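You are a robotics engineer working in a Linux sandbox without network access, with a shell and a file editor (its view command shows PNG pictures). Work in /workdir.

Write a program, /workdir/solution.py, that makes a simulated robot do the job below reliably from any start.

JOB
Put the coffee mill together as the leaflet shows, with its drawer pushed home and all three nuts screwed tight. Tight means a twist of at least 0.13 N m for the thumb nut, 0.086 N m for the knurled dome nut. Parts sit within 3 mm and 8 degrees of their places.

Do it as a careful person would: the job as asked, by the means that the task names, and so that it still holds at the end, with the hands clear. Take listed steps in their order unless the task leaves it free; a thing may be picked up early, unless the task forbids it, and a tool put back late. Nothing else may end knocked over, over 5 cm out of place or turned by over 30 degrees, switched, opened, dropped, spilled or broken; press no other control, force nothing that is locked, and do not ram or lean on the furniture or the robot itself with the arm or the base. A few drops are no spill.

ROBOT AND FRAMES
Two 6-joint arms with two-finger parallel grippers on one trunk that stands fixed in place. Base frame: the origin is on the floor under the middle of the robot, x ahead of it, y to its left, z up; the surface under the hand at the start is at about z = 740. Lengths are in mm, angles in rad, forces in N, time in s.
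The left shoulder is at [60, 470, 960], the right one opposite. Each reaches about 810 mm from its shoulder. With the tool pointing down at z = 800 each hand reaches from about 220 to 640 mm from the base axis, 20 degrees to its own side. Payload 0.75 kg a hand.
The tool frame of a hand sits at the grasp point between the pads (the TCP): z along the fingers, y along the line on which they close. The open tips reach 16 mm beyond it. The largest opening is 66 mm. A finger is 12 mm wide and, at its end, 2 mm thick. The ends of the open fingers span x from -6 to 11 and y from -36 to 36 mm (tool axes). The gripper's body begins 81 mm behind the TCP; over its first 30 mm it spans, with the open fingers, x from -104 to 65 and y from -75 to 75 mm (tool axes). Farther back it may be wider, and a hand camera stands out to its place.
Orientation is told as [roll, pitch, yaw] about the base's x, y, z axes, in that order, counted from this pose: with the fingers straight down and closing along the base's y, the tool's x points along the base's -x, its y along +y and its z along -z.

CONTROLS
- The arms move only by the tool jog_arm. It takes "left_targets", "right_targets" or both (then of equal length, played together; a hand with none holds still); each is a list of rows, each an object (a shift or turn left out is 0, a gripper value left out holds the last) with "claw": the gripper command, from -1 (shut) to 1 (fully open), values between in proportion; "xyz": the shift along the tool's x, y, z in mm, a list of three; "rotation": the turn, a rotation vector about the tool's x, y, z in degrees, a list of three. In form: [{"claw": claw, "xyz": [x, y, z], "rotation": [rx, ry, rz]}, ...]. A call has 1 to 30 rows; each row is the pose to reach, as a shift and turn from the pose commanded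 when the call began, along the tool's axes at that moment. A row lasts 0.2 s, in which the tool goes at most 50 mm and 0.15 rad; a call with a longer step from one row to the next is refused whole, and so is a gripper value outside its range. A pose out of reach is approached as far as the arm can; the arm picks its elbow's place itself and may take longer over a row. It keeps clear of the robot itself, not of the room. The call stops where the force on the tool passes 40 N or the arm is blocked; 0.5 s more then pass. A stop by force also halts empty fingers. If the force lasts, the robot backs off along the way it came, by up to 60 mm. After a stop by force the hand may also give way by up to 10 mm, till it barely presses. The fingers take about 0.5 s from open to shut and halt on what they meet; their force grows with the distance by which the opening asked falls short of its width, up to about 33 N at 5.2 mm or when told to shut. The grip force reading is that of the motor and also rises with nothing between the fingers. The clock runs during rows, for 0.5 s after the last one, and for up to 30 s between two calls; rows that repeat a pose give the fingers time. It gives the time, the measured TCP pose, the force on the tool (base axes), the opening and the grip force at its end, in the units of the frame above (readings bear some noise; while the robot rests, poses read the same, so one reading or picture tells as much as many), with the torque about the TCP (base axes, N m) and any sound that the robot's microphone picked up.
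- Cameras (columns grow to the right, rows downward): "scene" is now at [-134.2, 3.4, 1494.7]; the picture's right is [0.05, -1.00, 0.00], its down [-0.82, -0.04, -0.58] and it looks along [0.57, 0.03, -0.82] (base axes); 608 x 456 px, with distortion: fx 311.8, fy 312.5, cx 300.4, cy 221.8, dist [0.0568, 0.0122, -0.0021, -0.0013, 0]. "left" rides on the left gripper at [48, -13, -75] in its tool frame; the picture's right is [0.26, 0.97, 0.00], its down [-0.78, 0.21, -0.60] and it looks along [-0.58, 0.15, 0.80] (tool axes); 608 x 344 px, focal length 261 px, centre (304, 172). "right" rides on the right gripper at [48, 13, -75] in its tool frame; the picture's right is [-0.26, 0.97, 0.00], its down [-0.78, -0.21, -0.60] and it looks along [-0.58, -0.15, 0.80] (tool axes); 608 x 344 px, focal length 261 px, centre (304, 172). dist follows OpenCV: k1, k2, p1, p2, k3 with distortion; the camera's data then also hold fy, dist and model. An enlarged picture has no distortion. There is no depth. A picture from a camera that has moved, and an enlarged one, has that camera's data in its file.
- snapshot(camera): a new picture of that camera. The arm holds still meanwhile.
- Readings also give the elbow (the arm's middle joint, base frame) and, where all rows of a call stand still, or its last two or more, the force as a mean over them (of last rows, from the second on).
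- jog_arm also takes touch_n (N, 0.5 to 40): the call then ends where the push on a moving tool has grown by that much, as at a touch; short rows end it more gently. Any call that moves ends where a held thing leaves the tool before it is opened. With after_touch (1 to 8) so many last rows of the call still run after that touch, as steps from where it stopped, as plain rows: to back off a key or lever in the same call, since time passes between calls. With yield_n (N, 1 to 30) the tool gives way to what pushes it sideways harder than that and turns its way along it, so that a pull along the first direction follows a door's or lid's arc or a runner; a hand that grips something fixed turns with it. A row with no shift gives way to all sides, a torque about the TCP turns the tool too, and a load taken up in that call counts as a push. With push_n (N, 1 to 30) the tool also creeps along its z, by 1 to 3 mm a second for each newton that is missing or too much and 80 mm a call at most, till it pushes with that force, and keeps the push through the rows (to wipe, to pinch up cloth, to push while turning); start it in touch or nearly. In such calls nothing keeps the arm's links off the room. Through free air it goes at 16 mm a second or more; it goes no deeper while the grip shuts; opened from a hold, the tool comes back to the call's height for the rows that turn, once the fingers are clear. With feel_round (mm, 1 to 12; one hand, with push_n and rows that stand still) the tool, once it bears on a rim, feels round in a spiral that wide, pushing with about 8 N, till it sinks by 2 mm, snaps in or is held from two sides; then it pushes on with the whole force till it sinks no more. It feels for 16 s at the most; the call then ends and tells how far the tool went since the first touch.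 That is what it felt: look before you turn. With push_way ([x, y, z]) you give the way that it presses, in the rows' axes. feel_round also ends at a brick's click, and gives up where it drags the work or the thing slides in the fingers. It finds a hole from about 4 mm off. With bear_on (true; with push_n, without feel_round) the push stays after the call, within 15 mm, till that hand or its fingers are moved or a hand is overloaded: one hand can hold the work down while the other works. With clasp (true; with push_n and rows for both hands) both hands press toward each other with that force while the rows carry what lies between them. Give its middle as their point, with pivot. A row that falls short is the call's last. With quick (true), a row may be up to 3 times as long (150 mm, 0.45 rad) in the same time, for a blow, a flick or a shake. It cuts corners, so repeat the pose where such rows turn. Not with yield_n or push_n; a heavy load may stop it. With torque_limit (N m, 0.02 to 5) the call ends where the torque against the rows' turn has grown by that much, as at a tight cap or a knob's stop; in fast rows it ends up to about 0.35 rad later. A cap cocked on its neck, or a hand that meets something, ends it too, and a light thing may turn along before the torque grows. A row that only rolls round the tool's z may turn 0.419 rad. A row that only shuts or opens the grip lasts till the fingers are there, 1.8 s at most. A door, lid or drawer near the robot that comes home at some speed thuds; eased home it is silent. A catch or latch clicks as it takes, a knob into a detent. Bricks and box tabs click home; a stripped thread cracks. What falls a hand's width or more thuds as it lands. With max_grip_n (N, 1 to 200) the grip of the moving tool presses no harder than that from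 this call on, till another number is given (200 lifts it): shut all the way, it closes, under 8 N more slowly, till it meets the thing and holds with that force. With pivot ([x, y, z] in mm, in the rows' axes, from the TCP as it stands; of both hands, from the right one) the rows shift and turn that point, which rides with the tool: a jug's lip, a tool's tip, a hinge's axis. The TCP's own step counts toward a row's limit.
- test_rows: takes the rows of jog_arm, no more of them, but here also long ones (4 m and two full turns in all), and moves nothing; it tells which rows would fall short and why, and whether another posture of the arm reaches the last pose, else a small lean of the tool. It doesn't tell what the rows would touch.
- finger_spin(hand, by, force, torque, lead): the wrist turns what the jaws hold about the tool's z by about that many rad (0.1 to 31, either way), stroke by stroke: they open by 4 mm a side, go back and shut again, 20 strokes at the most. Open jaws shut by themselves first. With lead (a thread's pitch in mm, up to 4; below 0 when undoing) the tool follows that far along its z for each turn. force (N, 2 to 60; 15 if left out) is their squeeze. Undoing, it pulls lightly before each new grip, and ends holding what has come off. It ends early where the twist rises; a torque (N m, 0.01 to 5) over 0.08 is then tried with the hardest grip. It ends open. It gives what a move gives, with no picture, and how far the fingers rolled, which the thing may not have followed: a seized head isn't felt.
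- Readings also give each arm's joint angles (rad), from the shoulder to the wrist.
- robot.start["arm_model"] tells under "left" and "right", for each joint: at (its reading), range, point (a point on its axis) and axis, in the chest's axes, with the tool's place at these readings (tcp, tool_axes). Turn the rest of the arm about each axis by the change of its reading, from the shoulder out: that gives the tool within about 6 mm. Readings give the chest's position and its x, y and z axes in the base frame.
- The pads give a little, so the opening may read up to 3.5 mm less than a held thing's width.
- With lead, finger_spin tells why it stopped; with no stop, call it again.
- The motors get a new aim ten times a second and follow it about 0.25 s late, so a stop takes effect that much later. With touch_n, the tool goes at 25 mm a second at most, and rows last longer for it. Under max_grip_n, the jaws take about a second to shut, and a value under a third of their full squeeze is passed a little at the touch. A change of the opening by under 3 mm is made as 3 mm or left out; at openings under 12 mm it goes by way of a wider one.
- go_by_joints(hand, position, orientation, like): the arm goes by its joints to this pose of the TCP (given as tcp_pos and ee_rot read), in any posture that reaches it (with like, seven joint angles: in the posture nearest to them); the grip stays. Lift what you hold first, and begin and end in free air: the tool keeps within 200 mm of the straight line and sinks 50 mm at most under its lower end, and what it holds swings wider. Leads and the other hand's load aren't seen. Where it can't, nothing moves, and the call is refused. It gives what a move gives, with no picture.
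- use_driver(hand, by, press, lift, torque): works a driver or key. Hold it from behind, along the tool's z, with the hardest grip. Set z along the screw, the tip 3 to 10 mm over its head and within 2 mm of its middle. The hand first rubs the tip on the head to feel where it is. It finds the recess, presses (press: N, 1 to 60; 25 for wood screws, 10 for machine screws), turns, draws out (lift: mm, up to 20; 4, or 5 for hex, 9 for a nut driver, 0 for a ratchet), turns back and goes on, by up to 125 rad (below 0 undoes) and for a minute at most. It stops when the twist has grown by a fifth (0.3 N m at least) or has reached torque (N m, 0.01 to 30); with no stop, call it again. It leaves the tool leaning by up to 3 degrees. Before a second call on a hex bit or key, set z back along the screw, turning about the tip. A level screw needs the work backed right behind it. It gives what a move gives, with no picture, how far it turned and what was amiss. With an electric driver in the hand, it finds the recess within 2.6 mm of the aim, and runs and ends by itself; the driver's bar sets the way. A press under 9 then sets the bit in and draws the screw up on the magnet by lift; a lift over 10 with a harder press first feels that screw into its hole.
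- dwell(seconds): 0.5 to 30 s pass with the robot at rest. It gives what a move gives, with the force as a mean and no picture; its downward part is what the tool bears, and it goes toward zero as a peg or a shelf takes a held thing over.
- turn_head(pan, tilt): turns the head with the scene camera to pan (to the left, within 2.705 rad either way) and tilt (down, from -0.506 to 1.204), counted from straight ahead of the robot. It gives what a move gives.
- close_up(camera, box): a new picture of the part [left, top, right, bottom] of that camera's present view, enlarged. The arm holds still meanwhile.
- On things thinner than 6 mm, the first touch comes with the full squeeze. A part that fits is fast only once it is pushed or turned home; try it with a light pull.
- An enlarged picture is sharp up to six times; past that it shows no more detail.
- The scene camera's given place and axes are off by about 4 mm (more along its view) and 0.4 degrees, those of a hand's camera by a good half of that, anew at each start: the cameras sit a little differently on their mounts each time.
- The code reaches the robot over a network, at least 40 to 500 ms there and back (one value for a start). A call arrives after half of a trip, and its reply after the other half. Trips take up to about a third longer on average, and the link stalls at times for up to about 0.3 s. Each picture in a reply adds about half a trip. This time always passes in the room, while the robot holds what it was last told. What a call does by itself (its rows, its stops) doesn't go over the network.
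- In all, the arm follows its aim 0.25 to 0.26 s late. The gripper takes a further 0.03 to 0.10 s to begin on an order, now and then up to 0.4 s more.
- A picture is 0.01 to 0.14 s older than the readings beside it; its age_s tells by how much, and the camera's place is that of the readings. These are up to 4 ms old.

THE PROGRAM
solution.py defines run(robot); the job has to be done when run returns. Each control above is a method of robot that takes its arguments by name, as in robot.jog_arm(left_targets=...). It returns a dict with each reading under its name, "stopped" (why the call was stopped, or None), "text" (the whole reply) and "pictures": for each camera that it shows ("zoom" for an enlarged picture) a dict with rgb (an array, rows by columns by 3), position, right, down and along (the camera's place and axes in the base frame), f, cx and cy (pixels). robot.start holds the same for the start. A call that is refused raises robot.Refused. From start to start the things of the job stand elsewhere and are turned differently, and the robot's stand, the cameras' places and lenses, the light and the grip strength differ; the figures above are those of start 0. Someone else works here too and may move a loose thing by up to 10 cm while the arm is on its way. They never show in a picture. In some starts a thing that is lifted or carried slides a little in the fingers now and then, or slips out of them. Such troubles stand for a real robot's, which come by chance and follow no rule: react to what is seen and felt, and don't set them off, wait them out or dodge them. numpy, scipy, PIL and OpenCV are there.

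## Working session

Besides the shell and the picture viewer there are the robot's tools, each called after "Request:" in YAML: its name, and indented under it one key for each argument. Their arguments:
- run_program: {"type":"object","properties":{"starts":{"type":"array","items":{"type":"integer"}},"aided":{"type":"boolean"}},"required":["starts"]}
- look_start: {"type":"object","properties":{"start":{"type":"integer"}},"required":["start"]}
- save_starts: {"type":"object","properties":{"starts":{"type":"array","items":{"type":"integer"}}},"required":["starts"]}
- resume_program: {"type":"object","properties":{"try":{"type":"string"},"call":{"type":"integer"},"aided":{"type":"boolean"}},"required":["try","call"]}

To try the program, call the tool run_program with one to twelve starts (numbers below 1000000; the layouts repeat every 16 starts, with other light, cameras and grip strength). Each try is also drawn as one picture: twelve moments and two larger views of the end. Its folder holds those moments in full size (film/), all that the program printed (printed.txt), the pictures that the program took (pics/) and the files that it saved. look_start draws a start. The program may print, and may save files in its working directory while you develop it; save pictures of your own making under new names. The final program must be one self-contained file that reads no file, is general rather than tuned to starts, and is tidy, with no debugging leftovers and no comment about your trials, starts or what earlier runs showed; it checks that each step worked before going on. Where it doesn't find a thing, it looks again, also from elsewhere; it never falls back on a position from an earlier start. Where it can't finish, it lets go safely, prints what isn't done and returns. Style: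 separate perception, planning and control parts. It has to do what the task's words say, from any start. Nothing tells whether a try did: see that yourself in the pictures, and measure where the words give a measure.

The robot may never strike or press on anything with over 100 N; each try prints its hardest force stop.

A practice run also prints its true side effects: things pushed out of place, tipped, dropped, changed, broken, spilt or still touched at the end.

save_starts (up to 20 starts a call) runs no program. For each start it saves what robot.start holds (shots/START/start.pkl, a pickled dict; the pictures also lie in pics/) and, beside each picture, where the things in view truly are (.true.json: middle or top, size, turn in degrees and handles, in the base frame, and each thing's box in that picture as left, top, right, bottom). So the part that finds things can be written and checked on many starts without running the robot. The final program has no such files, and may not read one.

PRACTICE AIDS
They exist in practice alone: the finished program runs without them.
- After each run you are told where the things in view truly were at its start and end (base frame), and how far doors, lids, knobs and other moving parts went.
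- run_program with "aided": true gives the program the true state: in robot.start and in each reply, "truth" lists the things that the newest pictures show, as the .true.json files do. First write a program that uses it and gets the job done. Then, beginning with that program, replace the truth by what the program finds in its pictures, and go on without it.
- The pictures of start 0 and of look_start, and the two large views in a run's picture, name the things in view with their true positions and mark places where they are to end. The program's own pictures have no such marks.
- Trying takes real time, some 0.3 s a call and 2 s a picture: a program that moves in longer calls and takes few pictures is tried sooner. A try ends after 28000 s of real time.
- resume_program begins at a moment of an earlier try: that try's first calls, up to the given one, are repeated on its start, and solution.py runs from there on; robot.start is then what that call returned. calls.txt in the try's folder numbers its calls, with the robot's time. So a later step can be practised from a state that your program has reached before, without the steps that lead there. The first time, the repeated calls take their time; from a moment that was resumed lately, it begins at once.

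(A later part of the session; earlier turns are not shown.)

```bash
cd /workdir && cat src/a_geometry.py src/b_shapes.py
```

```text
from functools import cached_property
from itertools import product

import cv2
import numpy as np
from scipy.spatial import ConvexHull
from scipy.spatial.transform import Rotation

# =============================================================================
# Geometry. Lengths are in mm; a pose is a 4 x 4 matrix.
# =============================================================================

X, Y, Z = np.eye(3)
ORIGIN = np.zeros(3)
TOOL_DOWN = np.diag([-1.0, 1.0, -1.0, 1.0])


def unit(v):
    v = np.asarray(v, float)
    return v / np.maximum(np.linalg.norm(v, axis=-1, keepdims=True), 1e-12)


def length(v):
    return float(np.linalg.norm(v))


def pose_of(axes, origin):
    pose = np.eye(4)
    pose[:3, :3], pose[:3, 3] = axes, origin
    return pose


def shift(x, y=None, z=None):
    return pose_of(np.eye(3), x if y is None else (x, y, z))


def spin(rotvec, about=(0.0, 0.0, 0.0)):
    """A turn by a rotation vector (rad) about a point."""
    axes = Rotation.from_rotvec(rotvec).as_matrix()
    return pose_of(axes, np.asarray(about) - axes @ about)


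def turn(axis, degrees, about=(0.0, 0.0, 0.0)):
    return spin(unit(axis) * np.radians(degrees), about)


def inverse(pose):
    return pose_of(pose[:3, :3].T, -pose[:3, :3].T @ pose[:3, 3])


def apply(pose, points):
    return np.asarray(points, float) @ pose[:3, :3].T + pose[:3, 3]


def rotvec_of(pose):
    return Rotation.from_matrix(pose[:3, :3]).as_rotvec()


def gap(start, end):
    """Shift and rotation vector, in base axes, that lead from one pose to another."""
    return np.r_[end[:3, 3] - start[:3, 3], rotvec_of(end @ inverse(start))]


def moved(pose, step):
    """The pose after a step as gap() gives it."""
    return shift(step[:3]) @ spin(step[3:], pose[:3, 3]) @ pose


def between(start, end, share):
    return moved(start, gap(start, end) * share)


def degrees_between(a, b):
    return float(np.degrees(np.arccos(np.clip(unit(a) @ unit(b), -1.0, 1.0))))


def wrap(degrees, period=360.0):
    return (degrees + period / 2) % period - period / 2


def heading(v):
    return float(np.degrees(np.arctan2(v[1], v[0])))


def yaw_of(pose):
    return float(np.degrees(np.arctan2(pose[1, 0] - pose[0, 1], pose[0, 0] + pose[1, 1])))


def tilt_of(pose):
    return degrees_between(pose[:3, 2], Z)


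def upright(x, y, z, yaw=0.0):
    return shift(x, y, z) @ turn(Z, yaw)


def cross_matrix(v):
    return np.array([[0.0, -v[2], v[1]], [v[2], 0.0, -v[0]], [-v[1], v[0], 0.0]])


class Mesh:
    """A body made of flat four-sided faces, joined from lofts."""

    CREASE = np.cos(np.radians(33.0))

    def __init__(self, *lofts):
        corners, faces, edges, sides = [], [], [], []
        first_corner = first_face = 0
        for rings in lofts:
            count, n = rings.shape[:2]
            ring, k = np.meshgrid(np.arange(count - 1), np.arange(n), indexing="ij")
            low, low_next = ring * n + k, ring * n + (k + 1) % n
            faces.append(np.stack([low, low_next, low_next + n, low + n], -1).reshape(-1, 4) + first_corner)
            along = np.stack([low, low + n], -1), np.stack([ring * n + (k - 1) % n, low], -1)
            around = np.stack([low, low_next], -1), np.stack([(ring - 1) % (count - 1) * n + k, low], -1)
            for ends, neighbours in (along, around):
                edges.append(ends.reshape(-1, 2) + first_corner)
                sides.append(neighbours.reshape(-1, 2) + first_face)
            corners.append(rings.reshape(-1, 3))
            first_corner += count * n
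            first_face += (count - 1) * n
        self.corners = np.concatenate(corners)
        self.faces = self.corners[np.concatenate(faces)]
        self.normals = unit(np.cross(self.faces[:, 2] - self.faces[:, 0], self.faces[:, 3] - self.faces[:, 1]))
        self.offsets = np.einsum("ij,ij->i", self.normals, self.faces.mean(1))
        self.edges, self.sides = np.concatenate(edges), np.concatenate(sides)
        self.real = np.linalg.norm(np.diff(self.corners[self.edges], axis=1)[:, 0], axis=1) > 0.05
        self.crease = np.einsum("ij,ij->i", *self.normals[self.sides.T]) < self.CREASE
        self.middle = (self.corners.min(0) + self.corners.max(0)) / 2
        self.radius = float(np.linalg.norm(self.corners - self.middle, axis=1).max())

    @cached_property
    def skin(self):
        """Points all over the surface, some 4 mm apart."""
        points = []
        for a, b, c, d in self.faces:
            u = np.linspace(0, 1, 2 + int(max(length(b - a), length(c - d)) / 4))[:, None, None]
            v = np.linspace(0, 1, 2 + int(max(length(d - a), length(c - b)) / 4))[:, None]
            points.append(((a + (b - a) * u) * (1 - v) + (d + (c - d) * u) * v).reshape(-1, 3))
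        points = np.concatenate(points)
        return points[np.unique(np.round(points / 2.5), axis=0, return_index=True)[1]]

    def outline(self, eye):
        """The numbers of the edges that show as lines from a point, if nothing is in front."""
        one, other = (self.normals @ eye > self.offsets)[self.sides.T]
        return np.flatnonzero(self.real & ((one != other) | (self.crease & one)))

    def hides(self, eye, points, slack=0.4):
        """Which of the points lie behind this body, seen from a point."""
        hidden = np.zeros(len(points), bool)
        rays = points - eye
        reach = np.linalg.norm(rays, axis=1)
        rays = rays / reach[:, None]
        centre = self.middle - eye
        near = np.flatnonzero(centre @ centre - (rays @ centre) ** 2 < self.radius ** 2)
        front = self.normals @ eye > self.offsets
        if len(near) == 0 or not front.any():
            return hidden
        faces = self.faces[front] - eye
        walls = np.cross(faces, np.roll(faces, -1, 1)).astype(np.float32)
        close = rays[near].astype(np.float32)
        inside = close @ walls[:, 0].T <= 0
        for k in (1, 2, 3):
            inside &= close @ walls[:, k].T <= 0
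        ray, face = np.nonzero(inside)
        normals = self.normals[front][face]
        facing = np.minimum(np.einsum("ij,ij->i", normals, rays[near[ray]]), -1e-9)
        depth = (self.offsets[front][face] - normals @ eye) / facing
        hidden[near[ray[(depth > 0) & (depth < reach[near[ray]] - slack)]]] = True
        return hidden


def circle(radius, z, n=24, phase=0.0):
    angles = np.radians(phase) + np.arange(n) * 2 * np.pi / n
    return np.stack([radius * np.cos(angles), radius * np.sin(angles), np.full(n, z)], 1)


def polygon(across, sides, z, angles, phase=0.0):
    """Points at these angles on a regular polygon that has a flat facing the angle phase."""
    off = np.radians(wrap(np.asarray(angles, float) - phase, 360.0 / sides))
    radius = across / 2 / np.cos(off)
    angles = np.radians(angles)
    return np.stack([radius * np.cos(angles), radius * np.sin(angles), np.full(len(angles), z)], 1)


def rectangle(xs, ys, z):
    return np.array([[xs[0], ys[0], z], [xs[1], ys[0], z], [xs[1], ys[1], z], [xs[0], ys[1], z]], float)


def capped(*rings):
    """A loft through rings, listed upwards on the outside, and closed at both ends."""
    ends = [ring.mean(0) + (ring - ring.mean(0)) * 1e-4 for ring in (rings[0], rings[-1])]
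    return np.array([ends[0], *rings, ends[1]])


def looped(*rings):
    """A loft through rings, up the outside and down the inside."""
    return np.array([*rings, rings[0]])


def block(xs, ys, zs):
    return capped(rectangle(xs, ys, zs[0]), rectangle(xs, ys, zs[1]))


def lathe(profile, n=24, hollow=False):
    rings = [circle(radius, z, n) for radius, z in profile]
    return looped(*rings) if hollow else capped(*rings)

# =============================================================================
# Perception: the shapes of the parts, each standing on z = 0 as it does in the mill.
# =============================================================================

TABLE_Z = 740.0
BOARD_Z = 750.0
HERE = np.eye(4)
HEX_CORNERS = np.arange(30.0, 360.0, 60.0)
ROUND = np.arange(0.0, 360.0, 15.0)

LID_Z = 86.0
POCKET_Z = 74.0
STUD_XY = 52.0
STUD_TOP = 102.7


def box_mesh():
    """The drawer's opening faces -y."""
    angles = [30, 45, 90, 135, 150, 210, 225, 270, 315, 330]
    lid = capped(polygon(140, 4, POCKET_Z + 0.6, angles), polygon(140, 4, LID_Z - 0.1, angles),
                 polygon(45.9, 6, LID_Z, angles), polygon(45.9, 6, POCKET_Z + 0.7, angles))
    walls = [block((-60, -29.2), (-60, 60), (9.5, 42.5)), block((29.2, 60), (-60, 60), (9.5, 42.5)),
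             block((-29.2, 29.2), (30, 60), (9.5, 42.5)), block((-60, 60), (-60, 60), (42.5, POCKET_Z - 2))]
    stud = lathe([(2.8, LID_Z), (2.8, STUD_TOP - 1), (1.8, STUD_TOP)], 16)
    floor = POCKET_Z + 0.7
    washer = lathe([(16.1, floor), (16.1, floor + 0.1), (6.9, floor + 0.1), (6.9, floor)], hollow=True)
    bore = lathe([(4.6, floor), (4.6, floor + 0.1), (4.4, floor + 0.1), (4.4, floor)], hollow=True)
    return Mesh(lid, block((-70, 70), (-70, 70), (0, 9.2)), *walls, washer, bore,
                block((-25, 25), (-60.3, -60), (54.2, 66)),
                *(stud + [side * STUD_XY, side * STUD_XY, 0] for side in (1, -1)))


def drawer_mesh():
    """The knob points to -y."""
    outside, inside = ((-28, 28), (-31.6, 57)), ((-24.2, 24.2), (-32.1, 53.2))
    tray = capped(rectangle(*outside, 0), rectangle(*outside, 30.5), rectangle(*inside, 30.5), rectangle(*inside, 3.9))
    knob = lathe([(5, 0), (5, 4.9), (7.9, 4.9), (7.9, 16.1), (5, 19)], 20)
    return Mesh(tray, block((-29, 29), (-38, -31.6), (0.8, 38.2)), apply(shift(0, -38, 19.9) @ turn(X, 90), knob))


def ring_mesh():
    return Mesh(looped(polygon(44, 6, 0, ROUND), polygon(44, 6, 24, ROUND), circle(16, 24), circle(16, 0)))


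def spindle_mesh():
    return Mesh(lathe([(3, 0), (4, 1), (4, 10), (12.6, 10), (12.6, 19.5), (7.8, 36), (5, 36), (5, 85)]),
                capped(polygon(7.2, 6, 85, HEX_CORNERS), polygon(7.2, 6, 96.7, HEX_CORNERS)),
                lathe([(2.4, 96.7), (2.4, 106.7), (1.6, 107.5)], 16))


def hopper_mesh():
    """The ears lie along x, the bridge along y."""
    lofts = [lathe([(33.1, 0), (33.1, 11.9), (31.1, 11.9), (42, 41.8), (38.9, 41.8), (28, 11.9), (28, 0)], 32, True),
             lathe([(11.05, 40.8), (11.05, 51.9), (7.5, 51.9), (5.65, 49.6), (5.65, 40.8)], hollow=True)]
    ear = lathe([(11.05, 0), (11.05, 3.6), (4.7, 3.6), (3.9, 2.8), (3.9, 0)], 20, True) + X * STUD_XY * 2 ** 0.5
    for side in (HERE, turn(Z, 180)):
        for loft in (ear, block((32, 64.5), (-8, 8), (0, 3.1)), block((-5.9, 5.9), (9.5, 41.7), (42.4, 50.2))):
            lofts.append(apply(side, loft))
    return Mesh(*lofts)


def crank_mesh():
    """The hub is on the z axis, the knob towards x."""
    hub = looped(circle(10, 0), circle(10, 12), polygon(7.8, 6, 12, ROUND), polygon(7.8, 6, 0, ROUND))
    knob = lathe([(7.5, 4.5), (11.2, 11), (12.1, 30.1), (8, 36)]) + X * 80
    return Mesh(hub, block((8.4, 85.5), (-5.45, 5.45), (0, 4.5)), knob)


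def thumb_nut_mesh():
    return Mesh(lathe([(9.9, 0), (9.9, 16), (4.2, 16), (3.3, 15.1), (3.3, 0)], hollow=True))


def dome_nut_mesh():
    return Mesh(lathe([(11, 0), (11, 13.6), (9.6, 18), (5.7, 21)]))


def finger_lofts(opening, root):
    """Both fingers in the tool frame, from their tips back to z = root."""
    def section(z):
        back = (16.0 - z) / 50
        inner = opening / 2 + 0.2 + 4.76 * back
        return rectangle((-1.33 - 17.7 * back, 8.67 + 9.8 * back), (inner, inner + 1.4 + 16.4 * back), z)

    finger = capped(section(root), section(16.0))
    return [finger, (finger * [1, -1, 1])[:, ::-1]]


def finger_lines(opening):
    """The fingers' ends with the notches in their faces: lines that are fixed to the hand."""
    def section(z):
        back, inner = (-1.82 - z) / 50, opening / 2 + 0.2 + 4.76 * (16.0 - z) / 50
        return rectangle((2.41 - 17.7 * back, 2.41 + 10.0 * back), (inner - 0.01, inner), z)

    notch = capped(section(-42.0), section(-1.83))
    return Mesh(*finger_lofts(opening, -42.0), notch, (notch * [1, -1, 1])[:, ::-1])


def finger_screen(opening):
    """A little more than all that the fingers hide from the hand's camera."""
    inner = opening / 2
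    finger = capped(rectangle((-32, 36), (inner + 4.0, inner + 40), -72),
                    rectangle((-28, 36), (inner + 4.0, inner + 36), -54),
                    rectangle((-21.5, 21), (inner + 4.4, inner + 26), -38),
                    rectangle((-1.8, 9.2), (inner - 0.2, inner + 2.2), 16.5))
    return Mesh(finger, (finger * [1, -1, 1])[:, ::-1])


BOX, DRAWER, RING, SPINDLE = box_mesh(), drawer_mesh(), ring_mesh(), spindle_mesh()
HOPPER, CRANK, THUMB_NUT, DOME_NUT = hopper_mesh(), crank_mesh(), thumb_nut_mesh(), dome_nut_mesh()
CUP = Mesh(lathe([(16, 0), (16, 14), (12.7, 14), (12.7, 0)], hollow=True))
```

```bash
cd /workdir && cat src/c_fit.py src/d_cameras.py
```

```text
# =============================================================================
# Perception: fitting the shapes to the edges in pictures.
# =============================================================================


class View:
    """A picture without distortion, with its camera's pose."""

    def __init__(self, picture):
        self.rgb = np.asarray(picture["rgb"])
        self.size = np.array(self.rgb.shape[1::-1])
        self.focal = float(picture["f"])
        self.centre = np.array([picture["cx"], picture["cy"]], float) - 0.5
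        axes = np.stack([picture["right"], picture["down"], picture["along"]], 1)
        self.pose = pose_of(Rotation.from_matrix(axes).as_matrix(), picture["position"])
        self.screens = []
        self._slopes = {}

    @property
    def eye(self):
        return self.pose[:3, 3]

    @cached_property
    def edge_map(self):
        return EdgeMap(self)

    def project(self, points):
        local = apply(inverse(self.pose), points)
        return self.centre + self.focal * local[..., :2] / np.maximum(local[..., 2:], 1.0)

    def rays(self, pixels):
        flat = (np.asarray(pixels, float) - self.centre) / self.focal
        return unit(np.concatenate([flat, np.ones_like(flat[..., :1])], -1) @ self.pose[:3, :3].T)

    def on_level(self, pixels, z):
        rays = self.rays(pixels)
        return self.eye + rays * (z - self.eye[2]) / rays[..., 2:]

    def holds(self, pixels, border=2):
        return np.all((pixels >= border) & (pixels <= self.size - 1 - border), axis=-1)

    def slopes(self, blur):
        """The relative change of each colour per pixel, to the right and downwards."""
        if blur not in self._slopes:
            light = cv2.GaussianBlur(np.log(self.rgb.astype(np.float32) + 25.0), (0, 0), blur)
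            self._slopes[blur] = [cv2.Scharr(light, -1, *way) * (blur / 13.0) for way in ((1, 0), (0, 1))]
        return self._slopes[blur]

    def hidden(self, points, bodies):
        hidden = np.zeros(len(points), bool)
        for mesh, pose in bodies:
            back, rest = inverse(pose), np.flatnonzero(~hidden)
            hidden[rest] = mesh.hides(apply(back, self.eye), apply(back, points[rest]))
        return hidden


class Outline:
    """Evenly spaced points on the lines that some bodies show in a view."""

    def __init__(self, view, bodies, screens=(), spacing=5.0, most=700):
        ends, owners, numbers = [], [], []
        for k, (mesh, pose) in enumerate(bodies):
            edges = mesh.outline(apply(inverse(pose), view.eye))
            ends.append(apply(pose, mesh.corners[mesh.edges[edges]]))
            owners.append(np.full(len(edges), k))
            numbers.append(edges)
        ends, owners, numbers = np.concatenate(ends), np.concatenate(owners), np.concatenate(numbers)
        ahead = ((ends - view.eye) @ view.pose[:3, 2]).min(1) > 5.0
        spans = np.linalg.norm(np.diff(view.project(ends), axis=1)[:, 0], axis=1)
        total = np.r_[0.0, np.cumsum(np.minimum(spans, 2000.0) * ahead)]
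        marks = np.arange(spacing / 2, total[-1], max(spacing, total[-1] / (4 * most)))
        edge = np.searchsorted(total, marks, side="right") - 1
        share = (marks - total[edge]) / (total[edge + 1] - total[edge])
        ways = ends[edge, 1] - ends[edge, 0]
        points = ends[edge, 0] + ways * share[:, None]
        keep = np.flatnonzero(view.holds(view.project(points), 3))
        keep = keep[::1 + len(keep) // (2 * most)]
        keep = keep[~view.hidden(points[keep], [*view.screens, *screens, *bodies])]
        self.view, self.points = view, points[keep]
        self.owners, self.edges, self.shares = owners[edge[keep]], numbers[edge[keep]], share[keep]
        self.pixels = view.project(self.points)
        along = unit(view.project(self.points + unit(ways[keep]) * 0.1) - self.pixels)
        self.normals = along[:, ::-1] * [1.0, -1.0]

    def __len__(self):
        return len(self.points)

    def contrast(self, reach, blur):
        """How strong an edge along the line is at each pixel's step across it."""
        steps = np.arange(-reach, reach + 1)
        spots = (self.pixels[:, None] + self.normals[:, None] * steps[:, None]).astype(np.float32)
        side = (self.normals[:, None, ::-1] * [1.5, -1.5]).astype(np.float32)
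        dx, dy = (sum(cv2.remap(slope, spots + k * side, None, cv2.INTER_LINEAR) for k in (-1, 0, 1)) / 3
                  for slope in self.view.slopes(blur))
        nx, ny = self.normals.T[:, :, None, None]
        return np.linalg.norm(dx * nx + dy * ny, axis=2), np.linalg.norm(dy * nx - dx * ny, axis=2)

    def edges_near(self, reach, blur=1.0, count=4):
        """For each point the offsets and weights of the strongest edges within reach."""
        across, along = self.contrast(reach + 1, blur)
        before, here, after = across[:, :-2], across[:, 1:-1], across[:, 2:]
        clear = np.maximum(here - 1.5 * along[:, 1:-1] - EDGE_FLOOR, 0.0) * ((here > before) & (here >= after))
        fine = 0.5 * (before - after) / np.minimum(before - 2 * here + after, -1e-9)
        best = np.argsort(-clear, axis=1)[:, :count]
        clear = np.take_along_axis(clear, best, 1)
        return best - reach + np.clip(np.take_along_axis(fine, best, 1), -0.5, 0.5), clear / (clear + EDGE_HALF)

    def leverage(self, origin):
        """How far each point moves across its line, in pixels, per step of the bodies."""
        axes = self.view.pose[:3, :3]
        local = (self.points - self.view.eye) @ axes
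        depth = local[:, 2:]
        slant = -(self.normals * local[:, :2]).sum(1, keepdims=True) / depth
        push = (self.view.focal / depth * np.hstack([self.normals, slant])) @ axes.T
        return np.hstack([push, np.cross(self.points - origin, push)])


EDGE_FLOOR = 0.012
EDGE_HALF = 0.06


def doubt(mm, degrees, lever=(0.0, 0.0, 0.0)):
    """The covariance of a pose that may shift, and turn about a point at lever from its origin."""
    spread = np.diag(np.r_[np.ones(3) * mm, np.radians(np.ones(3) * degrees)])
    spread[:3, 3:] = cross_matrix(np.asarray(lever, float)) @ spread[3:, 3:]
    return spread @ spread.T


class Fit:
    """A pose, with the share of its outline that lies on edges and what doubt is left."""

    def __init__(self, pose, score=0.0, count=0, covariance=None):
        self.pose, self.score, self.count, self.covariance = pose, score, count, covariance


def fit_pose(views, shape, start, covariance, prior=None, screens=(), reaches=(12, 8, 5, 3, 3)):
    """Moves a shape, a list of meshes with their poses in it, onto the edges in the views."""
    prior = start if prior is None else prior
    stiffness = np.linalg.inv(covariance)
    pose, score, count, normal = start, 0.0, 0, stiffness
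    for reach in reaches:
        bodies = [(mesh, pose @ place) for mesh, place in shape]
        outlines = [line for line in (Outline(view, bodies, screens) for view in views) if len(line)]
        count = sum(map(len, outlines))
        if count < 12:
            return Fit(pose, 0.0, count, covariance)
        found = [line.edges_near(reach, 1.0 if reach < 10 else 1.6) for line in outlines]
        offsets, strengths = (np.concatenate(part) for part in zip(*found))
        leverage = np.concatenate([line.leverage(pose[:3, 3]) for line in outlines])
        step, strain = np.zeros(6), gap(prior, pose)
        for width in np.geomspace(reach / 1.5, max(0.6, reach / 6), 6):
            misses = offsets - (leverage @ step)[:, None]
            weights = strengths * np.exp(-0.5 * (misses / width) ** 2)
            weights = weights / (weights.sum(1, keepdims=True) + 0.15)
            weights = weights * (0.25 / (width ** 2 + 0.3))
            normal = leverage.T @ (leverage * weights.sum(1, keepdims=True)) + stiffness
            step = np.linalg.solve(normal, leverage.T @ (weights * offsets).sum(1) - stiffness @ strain)
        misses = offsets - (leverage @ step)[:, None]
        score = float((strengths * np.exp(-0.5 * (misses / 1.0) ** 2)).max(1).mean())
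        pose = moved(pose, step)
    return Fit(pose, score, count, np.linalg.inv(normal))


class EdgeMap:
    """A view's edges, sorted by direction and widened, to slide outlines over."""

    DIRECTIONS = 12

    def __init__(self, view, shrink=2):
        self.view, self.shrink = view, shrink
        dx, dy = view.slopes(1.0 if shrink < 3 else 1.6)
        xx, yy, xy = (cv2.GaussianBlur((a * b).sum(2), (0, 0), 1.0) for a, b in ((dx, dx), (dy, dy), (dx, dy)))
        strength = np.maximum(np.hypot(xx - yy, 2 * xy) ** 0.5 - 1.5 * EDGE_FLOOR, 0.0)
        strength, angle = strength / (strength + EDGE_HALF), 0.5 * np.arctan2(2 * xy, xx - yy)
        self.layers = []
        for k in range(self.DIRECTIONS):
            layer = strength * np.cos(angle - np.pi * k / self.DIRECTIONS) ** 12
            layer = cv2.GaussianBlur(cv2.dilate(layer, np.ones((3, 3), np.uint8)), (0, 0), 0.6 * shrink)
            self.layers.append(layer[::shrink, ::shrink])
        self.layers = np.array(self.layers, np.float32)

    def slide(self, outline, reach):
        """The outline's mean match for every shift within reach pixels, and those shifts."""
        n = int(np.ceil(reach / self.shrink))
        height, width = self.layers.shape[1:]
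        angles = np.arctan2(outline.normals[:, 1], outline.normals[:, 0])
        layers = np.round(angles * self.DIRECTIONS / np.pi).astype(int) % self.DIRECTIONS
        total = np.zeros((2 * n + 1, 2 * n + 1), np.float32)
        for layer, (x, y) in zip(layers, np.round(outline.pixels / self.shrink).astype(int)):
            left, top, right, bottom = max(x - n, 0), max(y - n, 0), min(x + n + 1, width), min(y + n + 1, height)
            total[top - y + n:bottom - y + n, left - x + n:right - x + n] += self.layers[layer, top:bottom, left:right]
        return total / max(len(outline), 1), np.arange(-n, n + 1) * self.shrink

    def best_shifts(self, outline, reach, count=1):
        total, shifts = self.slide(outline, reach)
        rows, columns = np.nonzero(total >= cv2.dilate(total, np.ones((5, 5), np.uint8)))
        order = np.argsort(-total[rows, columns])[:count]
        return [(float(total[rows[k], columns[k]]), np.array([shifts[columns[k]], shifts[rows[k]]])) for k in order]


def fit_near(views, shape, expected, covariance, reach, screens=(), rolls=(-3.0, 0.0, 3.0), scales=(1.0,)):
    """Fits a shape that may lie up to reach mm beside where it is expected."""
    view, starts = views[0], []
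    edges = view.edge_map
    middle = apply(expected @ shape[0][1], shape[0][0].middle)
    ray, pixel = middle - view.eye, view.project(middle)
    pixels = reach * view.focal / max(ray @ view.pose[:3, 2], 30.0)
    for roll in rolls:
        for scale in scales:
            pose = shift(ray * (scale - 1)) @ turn(ray, roll, middle) @ expected
            outline = Outline(view, [(mesh, pose @ place) for mesh, place in shape], screens, 6.0, 250)
            for match, offset in edges.best_shifts(outline, pixels, 2):
                starts.append((match, shift(view.rays(pixel + offset) * length(ray) * scale - ray * scale) @ pose))
    starts.sort(key=lambda start: -start[0])
    fits = [fit_pose(views, shape, pose, covariance, expected, screens) for _, pose in starts[:3]]
    return max(fits, key=lambda fit: fit.score)

# =============================================================================
# Perception: the cameras.
# =============================================================================


class Camera:
    """Takes enlarged pictures of places, given in the frame of the camera's pose."""

    def __init__(self, link, name, picture):
        self.link, self.name = link, name
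        self.size = np.array(picture["rgb"].shape[1::-1], float)
        self.matrix = np.array([[picture["f"], 0, picture["cx"]], [0, picture.get("fy", picture["f"]), picture["cy"]],
                                [0, 0, 1.0]])
        self.distortion = np.asarray(picture.get("dist", np.zeros(5)), float)

    def close_up(self, pose, points=None, margin=0.0):
        """A view that holds the points, with a margin in mm; without points, the widest one."""
        low, high = np.zeros(2), self.size
        if points is not None:
            local = apply(inverse(pose), points).reshape(-1, 3)
            local[:, 2] = np.maximum(local[:, 2], 20.0)
            pixels = cv2.projectPoints(local, np.zeros(3), np.zeros(3), self.matrix, self.distortion)[0][:, 0]
            pad = margin * self.matrix[0, 0] / local[:, 2:]
            low, high = np.clip((pixels - pad).min(0), 0, self.size), np.clip((pixels + pad).max(0), 0, self.size)
        span = self.size * np.clip(((high - low) / self.size).max(), 1 / 6, 1.0)
        corner = np.clip((low + high - span) / 2, 0, self.size - span)
        box = [int(round(value)) for value in (*corner, *(corner + span))]
        view = View(self.link.call("close_up", camera=self.name, box=box)["pictures"]["zoom"])
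        view.pose = pose
        return view


def plan_view(views, xs, ys, scale):
    """Joins views from one point into one that looks straight down, with scale mm a pixel on the table."""
    eye = views[0].eye
    size = (int((ys[1] - ys[0]) / scale), int((xs[1] - xs[0]) / scale))
    plan = View({"rgb": np.zeros((size[1], size[0], 3), np.uint8), "f": (eye[2] - TABLE_Z) / scale,
                 "cx": (ys[1] - eye[1]) / scale, "cy": (xs[1] - eye[0]) / scale,
                 "right": -Y, "down": -X, "along": -Z, "position": eye})
    total, weight = np.zeros(plan.rgb.shape, np.float32), np.full(plan.rgb.shape[:2], 1e-6, np.float32)
    corners = np.array([[0, 0], [size[0], 0], size, [0, size[1]]], np.float32)
    for view in views:
        seen = view.project(plan.on_level(corners, TABLE_Z)).astype(np.float32)
        warp = cv2.getPerspectiveTransform(seen, corners)
        ramps = [np.maximum(np.minimum(np.arange(n), np.arange(n)[::-1]) - 2.0, 0.0) for n in view.size]
        share = cv2.warpPerspective((np.minimum.outer(ramps[1], ramps[0]) ** 3).astype(np.float32), warp, size)
        total += cv2.warpPerspective(view.rgb, warp, size, flags=cv2.INTER_CUBIC) * share[..., None]
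        weight += share
    plan.rgb = np.clip(total / weight[..., None] + 0.5, 0, 255).astype(np.uint8)
    return plan
```

```bash
cd /workdir && cat src/d_survey.py src/e_kin.py
```

```text
# =============================================================================
# Perception: finding the parts on the table.
# =============================================================================


def ring_of(radius, z, n=6):
    return circle(radius, z, n).tolist()


class Kind:
    """A sort of part: its shape, after how many degrees it looks the same, and spots of its colours."""

    def __init__(self, name, mesh, period, tips, **spots):
        self.name, self.mesh, self.period, self.tips = name, mesh, period, tips
        self.spots = [(colour, np.array(point, float)) for colour, points in spots.items() for point in points]
        self.shape = [(mesh, HERE)]
        self.twist = 3.0 if name in ("hopper", "crank", "spindle") else 0.0


KINDS = {kind.name: kind for kind in (
    Kind("box", BOX, 360, False, red=[[x, y, LID_Z] for x in (-64, 0, 64) for y in (-64, 0, 64) if x or y],
         brass=[[STUD_XY, STUD_XY, 95], [-STUD_XY, -STUD_XY, 95]], steel=ring_of(11, POCKET_Z, 4)),
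    Kind("hopper", HOPPER, 180, True, brass=ring_of(38, 40, 8) + [[x, 0, 3] for x in (-75, -55, 55, 75)]),
    Kind("ring", RING, 60, True, steel=ring_of(19.5, 23, 12)),
    Kind("crank", CRANK, 360, True, steel=[[0, 0, 8], [20, 0, 3], [35, 0, 3], [50, 0, 3]],
         red=[[80, 0, 18], [80, 0, 30]]),
    Kind("drawer", DRAWER, 360, True, red=[[x, -35, 36] for x in (-24, -12, 0, 12, 24)], brass=[[0, -50, 24]],
         plain=[[x, y, 30] for x in (-26, 26) for y in (10, 50)]),
    Kind("spindle", SPINDLE, 60, False, steel=ring_of(5, 24, 4) + [[0, 0, 33]], plain=ring_of(25, 24, 4)),
    Kind("thumb nut", THUMB_NUT, 0, False, brass=ring_of(6.5, 15) + [[0, 0, 5], [0, 0, 10]], plain=ring_of(24, 8)),
    Kind("dome nut", DOME_NUT, 0, False, chrome=ring_of(4, 18, 4), plain=ring_of(22, 12)))}
BOARDS = {"left": Mesh(block((-120, 120), (-95, 95), (0, 9.5))), "right": Mesh(block((-120, 120), (-105, 105), (0, 9.5)))}
TABLE_X, TABLE_Y = (200.0, 790.0), (-500.0, 560.0)
FARTHEST_X = 715.0
PLAN_SCALE = 0.7


def ramp(value, low, high):
    return np.clip((value - low) / (high - low), 0.0, 1.0)


def colour_maps(view):
    """How much each pixel looks like each material, judged against the table. Paper and the robot count as plain."""
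    light = np.log(cv2.GaussianBlur(view.rgb.astype(np.float32), (0, 0), 1.2) + 8.0)
    light -= np.median(light[::4, ::4].reshape(-1, 3), axis=0)
    warm, yellow, dark = light[..., 0] - light[..., 1], light[..., 1] - light[..., 2], -light.mean(2)
    grey = ramp(-warm, 0.08, 0.17) * ramp(-yellow, 0.08, 0.2)
    maps = {"brass": ramp(yellow, 0.2, 0.42)}
    maps["red"] = ramp(warm, 0.04, 0.12) * ramp(dark, 0.15, 0.35) * (1 - maps["brass"])
    maps["steel"] = np.maximum(ramp(dark, 0.35, 0.7) * ramp(-warm, -0.06, 0.04), grey)
    maps["chrome"] = grey * ramp(-dark, -0.7, -0.4)
    sheets = cv2.morphologyEx((grey > 0.5).astype(np.uint8), cv2.MORPH_OPEN, np.ones((31, 61), np.uint8))
    sheets = cv2.dilate(cv2.morphologyEx(sheets, cv2.MORPH_CLOSE, np.ones((1, 301), np.uint8)), np.ones((15, 151), np.uint8))
    maps = {colour: shares * (1 - sheets) for colour, shares in maps.items()}
    maps["plain"] = 1 - np.max(list(maps.values()), axis=0)
    return maps


def covered(view, mesh, pose):
    """The pixels that a body takes up."""
    mask = np.zeros(view.rgb.shape[:2], np.uint8)
    for face in np.round(view.project(apply(pose, mesh.faces))).astype(np.int32):
        cv2.fillConvexPoly(mask, face, 1)
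    return cv2.dilate(mask, np.ones((7, 7), np.uint8)) > 0


class Survey:
    """What stands where in a plan view. Things that have been found hide what is looked for later."""

    GRID = 3.0

    def __init__(self, plan):
        self.plan, self.colours, self.bodies = plan, colour_maps(plan), []

    def add(self, mesh, pose):
        self.bodies.append((mesh, pose))
        mask = covered(self.plan, mesh, pose)
        for colour, shares in self.colours.items():
            shares[mask] = 0.7 if colour == "plain" else 0.0

    def guesses(self, kind, stance, count):
        """The poses at which the colours fit best."""
        maps = {colour: cv2.GaussianBlur(shares, (0, 0), 2.5) for colour, shares in self.colours.items()}
        size = (int((FARTHEST_X - TABLE_X[0]) / self.GRID), int((TABLE_Y[1] - TABLE_Y[0]) / self.GRID))
        cells = np.array([[0, 0], [100, 0], [0, 100]], np.float32)
        period, peaks = kind.period if stance is HERE else 360, []
        level = TABLE_Z if kind.mesh is BOX else (TABLE_Z + BOARD_Z) / 2
        for yaw in np.arange(0.0, max(period, 1.0), 10.0):
            first = upright(TABLE_X[0], TABLE_Y[0], level, yaw) @ stance
            own, plain = [], []
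            for colour, point in kind.spots:
                pixels = self.plan.project(apply(first, point) + np.c_[cells, np.zeros(3)] * self.GRID)
                warp = cv2.getAffineTransform(cells, pixels.astype(np.float32))
                shares = cv2.warpAffine(maps[colour], warp, size, flags=cv2.INTER_LINEAR | cv2.WARP_INVERSE_MAP)
                (plain if colour == "plain" else own).append(shares)
            match = np.mean(own, axis=0) * (0.3 + 0.7 * np.mean(plain, axis=0) if plain else 1.0)
            for row, column in zip(*np.nonzero((match >= cv2.dilate(match, np.ones((9, 9)))) & (match > 0.25))):
                peaks.append((match[row, column], yaw, shift(column * self.GRID, row * self.GRID, 0.0) @ first))
        kept = []
        for match, yaw, pose in sorted(peaks, key=lambda peak: -peak[0]):
            middle = apply(pose, kind.mesh.middle)
            if all(length(middle - apply(other, kind.mesh.middle)) > 20 or abs(wrap(yaw - its, max(period, 1))) > 25
                   for _, its, other in kept):
                kept.append((match, yaw, pose))
                if len(kept) == count:
                    break
        return [(match, pose) for match, _, pose in kept]

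    def slid(self, kind, pose, reach):
        """How well the outline matches at its best shift within reach mm, and the pose there."""
        middle = apply(pose, kind.mesh.middle)
        outline = Outline(self.plan, [(kind.mesh, pose)], self.bodies, 6.0, 150)
        match, offset = self.plan.edge_map.best_shifts(outline, reach / PLAN_SCALE)[0]
        there = self.plan.on_level(self.plan.project(middle) + offset, middle[2])
        return match * min(len(outline) / 20, 1.0), shift(there - middle) @ pose

    def refined(self, kind, pose):
        """Turns and tips a guess for as long as its outline matches better."""
        match, pose = self.slid(kind, pose, 8 + kind.mesh.radius / 3)
        for degrees in (10.0, 10.0, 5.0, 5.0, 2.5):
            middle = apply(pose, kind.mesh.middle)
            ways = [*([Z, -Z] if kind.period else []), *(circle(1, 0, 8) if kind.tips else [])]
            tried = [self.slid(kind, turn(way, degrees, middle) @ pose, 8 + kind.mesh.radius / 6) for way in ways]
            match, pose = max([(match, pose), *tried], key=lambda one: one[0])
        return match, pose

    def find(self, kind, stance=HERE):
        """The best fit of a kind of part, or None."""
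        starts = [(colours, *self.refined(kind, guess))
                  for colours, guess in self.guesses(kind, stance, 12 if kind.period == 360 else 8)]
        lean, fits = 4.0 if kind.tips else 0.6, []
        for colours, _, pose in sorted(starts, key=lambda start: -start[1] - 0.2 * start[0])[:4]:
            spread = doubt([8, 8, 6 if kind.mesh is BOX else 1], [lean, lean, 6])
            fit = fit_pose([self.plan], kind.shape, pose, spread, screens=self.bodies, reaches=(12, 8, 6, 4, 3, 3))
            fits.append((fit.score + 0.3 * colours, fit))
        return max(fits, key=lambda fit: fit[0])[1] if fits else None

    def find_mill(self, shape, last):
        """The box with what is fitted to it, turned the same way round as it last was."""
        fits = [] if last is None else [fit_near([self.plan], shape, last, doubt([10, 10, 3], [0.3, 0.3, 4]), 30.0)]
        if not fits or fits[0].score < 0.5:
            fit = self.find(KINDS["box"])
            if fit and last is not None and abs(wrap(yaw_of(fit.pose) - yaw_of(last))) > 90:
                fit.pose = fit.pose @ turn(Z, 180)
            fits += [fit] if fit else []
        if not fits or max(fit.score for fit in fits) < 0.25:
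            raise Trouble("the box is not in sight")
        return max(fits, key=lambda fit: fit.score)

    def find_board(self, side):
        mesh, fits = BOARDS[side], []
        edges = EdgeMap(self.plan, 4)
        for yaw in range(-12, 13, 2):
            pose = upright(540.0, 230.0 if side == "left" else -190.0, TABLE_Z, yaw)
            match, offset = edges.best_shifts(Outline(self.plan, [(mesh, pose)], (), 10.0, 150), 230)[0]
            there = self.plan.on_level(self.plan.project(pose[:3, 3]) + offset, TABLE_Z)
            fits.append((match, shift(there - pose[:3, 3]) @ pose))
        pose = max(fits, key=lambda fit: fit[0])[1]
        return fit_pose([self.plan], [(mesh, HERE)], pose, doubt([8, 8, 0.3], [0.1, 0.1, 3]), screens=self.bodies)


def opening_shows(view, box):
    """Above 0 where a view shows the drawer's dark opening at the box's -y, below 0 where it shows a plain wall."""
    xs, zs = (grid.ravel() for grid in np.meshgrid(np.arange(-56.0, 57.0, 2.0), np.arange(13.0, 40.0, 2.0)))
    points = apply(box, np.stack([xs, np.full(len(xs), -60.5), zs], 1))
    pixels = view.project(points)
    seen = view.holds(pixels) & ~view.hidden(points, [(BOX, box), *view.screens])
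    facing = unit(view.eye - points.mean(0)) @ -box[:3, 1]
    inner, outer = seen & (np.abs(xs) < 25), seen & (np.abs(xs) > 34)
    if facing < 0.1 or min(inner.sum(), outer.sum()) < 15:
        return 0.0
    light = cv2.remap(view.rgb.mean(2).astype(np.float32), pixels[None].astype(np.float32), None, cv2.INTER_LINEAR)[0] + 5
    return facing * (np.log(np.percentile(light[outer], 30) / np.percentile(light[inner], 30)) - 0.35)


class Thing:
    def __init__(self, kind, pose):
        self.kind, self.pose = kind, pose

    @property
    def body(self):
        return self.kind.mesh, self.pose

    @property
    def middle(self):
        return apply(self.pose, self.kind.mesh.middle)


SURVEY_ORDER = ("hopper", "ring", "crank", "drawer", "spindle", "thumb nut", "dome nut")


class Bench:
    """What is known to be where: the box, the parts that are fitted to it, the loose parts and the boards."""

    def __init__(self, link):
        link.call("turn_head", pan=0.0, tilt=0.85)
        picture = link.call("snapshot", camera="scene")["pictures"]["scene"]
        self.camera, self.head = Camera(link, "scene", picture), View(picture).pose
        self.box, self.fitted, self.loose, self.boards, self.cups = None, [], [], [], []
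        self.views, self.plan = [], None

    @property
    def mill(self):
        """The box with what is fitted to it, as a shape."""
        return [(BOX, HERE), *(part.body for part in self.fitted)]

    def bodies(self, without=None):
        mill = [] if without is self.box else [(mesh, self.box.pose @ place) for mesh, place in self.mill]
        return [*mill, *(thing.body for thing in self.loose if thing is not without), *self.cups]

    def nearest(self, name):
        """The loose part of a kind that is nearest to the box."""
        things = [thing for thing in self.loose if thing.kind.name == name]
        if not things:
            raise Trouble(f"no {name} is in sight")
        return min(things, key=lambda thing: length(thing.middle - self.box.middle))

    def room(self, without=None):
        return Room(self.bodies(without), self.boards)

    def photograph(self):
        xs, ys = np.linspace(*TABLE_X, 3), np.linspace(TABLE_Y[0] + 25, TABLE_Y[1] - 25, 4)
        self.views = [self.camera.close_up(self.head, rectangle(xs[i:], ys[k:], TABLE_Z), 12.0)
                      for i in range(2) for k in range(3)]

    def survey(self):
        """Finds everything in the newest photographs."""
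        for view in self.views:
            view.pose = self.head
        self.plan = plan_view(self.views, (TABLE_X[0] - 10, TABLE_X[1] + 40), TABLE_Y, PLAN_SCALE)
        survey = Survey(self.plan)
        self.box = Thing(KINDS["box"], level(survey.find_mill(self.mill, self.box and self.box.pose).pose))
        for mesh, place in self.mill:
            survey.add(mesh, self.box.pose @ place)
        self.loose = []
        for name in SURVEY_ORDER:
            for _ in range(1 + (name == "thumb nut") - sum(part.kind.name == name for part in self.fitted)):
                fit = survey.find(KINDS[name])
                if fit and fit.score > 0.25:
                    self.loose.append(Thing(KINDS[name], fit.pose))
                    survey.add(KINDS[name].mesh, fit.pose)
        self.boards = [(BOARDS[side], survey.find_board(side).pose) for side in BOARDS]
        for thing in self.loose:
            self.set_down(thing)
        self.cups = self.cups or [(CUP, thing.pose) for thing in self.loose if thing.kind.name == "spindle"]

    def set_down(self, thing):
        """Moves a thing along the line of sight until it rests on the table or a board."""
        ray, room = thing.middle - self.head[:3, 3], Room([], self.boards)
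        skin = apply(thing.pose, thing.kind.mesh.skin)
        for drop in np.arange(-12.0, 15.0):
            step = ray * drop / -ray[2]
            if (skin[:, 2] + step[2] - room.floor(skin + step, -3.0)).min() < 0.5:
                break
        thing.pose = shift(step) @ thing.pose

    def aim_head(self, box):
        """Corrects the head camera's axes so that it sees the box where the hands do."""
        eye, lid = self.head[:3, 3], Z * LID_Z
        seen, felt = unit(apply(self.box.pose, lid) - eye), unit(apply(box, lid) - eye)
        self.head = spin(np.cross(seen, felt), eye) @ self.head

# =============================================================================
# Planning: what the arms reach.
# =============================================================================


class Kinematics:
    """One arm: waist, shoulder, elbow and a wrist whose three axes meet."""

    def __init__(self, model, chest):
        used = [0, 1, 3, 4, 5, 6]
        self.axes, self.points = unit(np.array(model["axis"])[used]), np.array(model["point"])[used] + chest
        self.at, self.range = np.array(model["at"])[used], np.array(model["range"])[used]
        self.shoulder, elbow, wrist = self.points[[1, 2, 4]]
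        self.upper, self.fore = length(elbow - self.shoulder), length(wrist - elbow)
        self.hand = length(np.array(model["tcp"]) + chest - wrist)
        self.side = float(np.sign(self.axes[0, 2]))
        rise = unit(elbow - self.shoulder)
        self.crook = float(np.arctan2(rise @ (turn(Z, np.degrees(self.side * self.at[0]))[:3, 0]), rise[2]) - self.at[1])

    def frames(self, q):
        """The elbow's place, the wrist's place and the tool's axes."""
        plane = spin(Z * self.side * q[0])
        elbow = self.shoulder + (plane @ spin(Y * (q[1] + self.crook)))[:3, 2] * self.upper
        forearm = plane @ spin(Y * (q[1] + q[2]))
        tool = forearm @ spin(Z * self.side * q[3]) @ spin(Y * q[4]) @ spin(Z * self.side * q[5])
        return elbow, elbow + forearm[:3, 2] * self.fore, tool[:3, :3]

    def forward(self, q):
        _, wrist, axes = self.frames(q)
        return pose_of(axes, wrist + axes[:, 2] * self.hand)

    def jacobian(self, q):
        """The tool's step, as gap() gives it, per rad of each joint."""
        here = self.forward(q)
        return np.array([gap(here, self.forward(q + step)) for step in np.eye(6) * 1e-4]).T / 1e-4

    def stretch(self, pose):
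        """How far the wrist is from the shoulder with the tool at this pose."""
        return length(pose[:3, 3] - pose[:3, 2] * self.hand - self.shoulder)

    def solve(self, pose):
        """The joint angles for a pose, with the elbow up and the wrist bent down."""
        reach = pose[:3, 3] - pose[:3, 2] * self.hand - self.shoulder
        span = min(length(reach), self.upper + self.fore - 1e-3)
        waist = np.arctan2(reach[1], reach[0])
        bend = np.arccos((span ** 2 - self.upper ** 2 - self.fore ** 2) / (2 * self.upper * self.fore))
        lean = (np.arctan2(length(reach[:2]), reach[2])
                - np.arctan2(self.fore * np.sin(bend), self.upper + self.fore * np.cos(bend)))
        rest = (spin(Z * waist) @ spin(Y * (lean + bend)))[:3, :3].T @ pose[:3, :3]
        roll, twist = np.arctan2(rest[1, 2], rest[0, 2]), np.arctan2(rest[2, 1], -rest[2, 0])
        return np.array([self.side * waist, lean - self.crook, bend + self.crook,
                         self.side * roll, np.arccos(np.clip(rest[2, 2], -1, 1)), self.side * twist])
```

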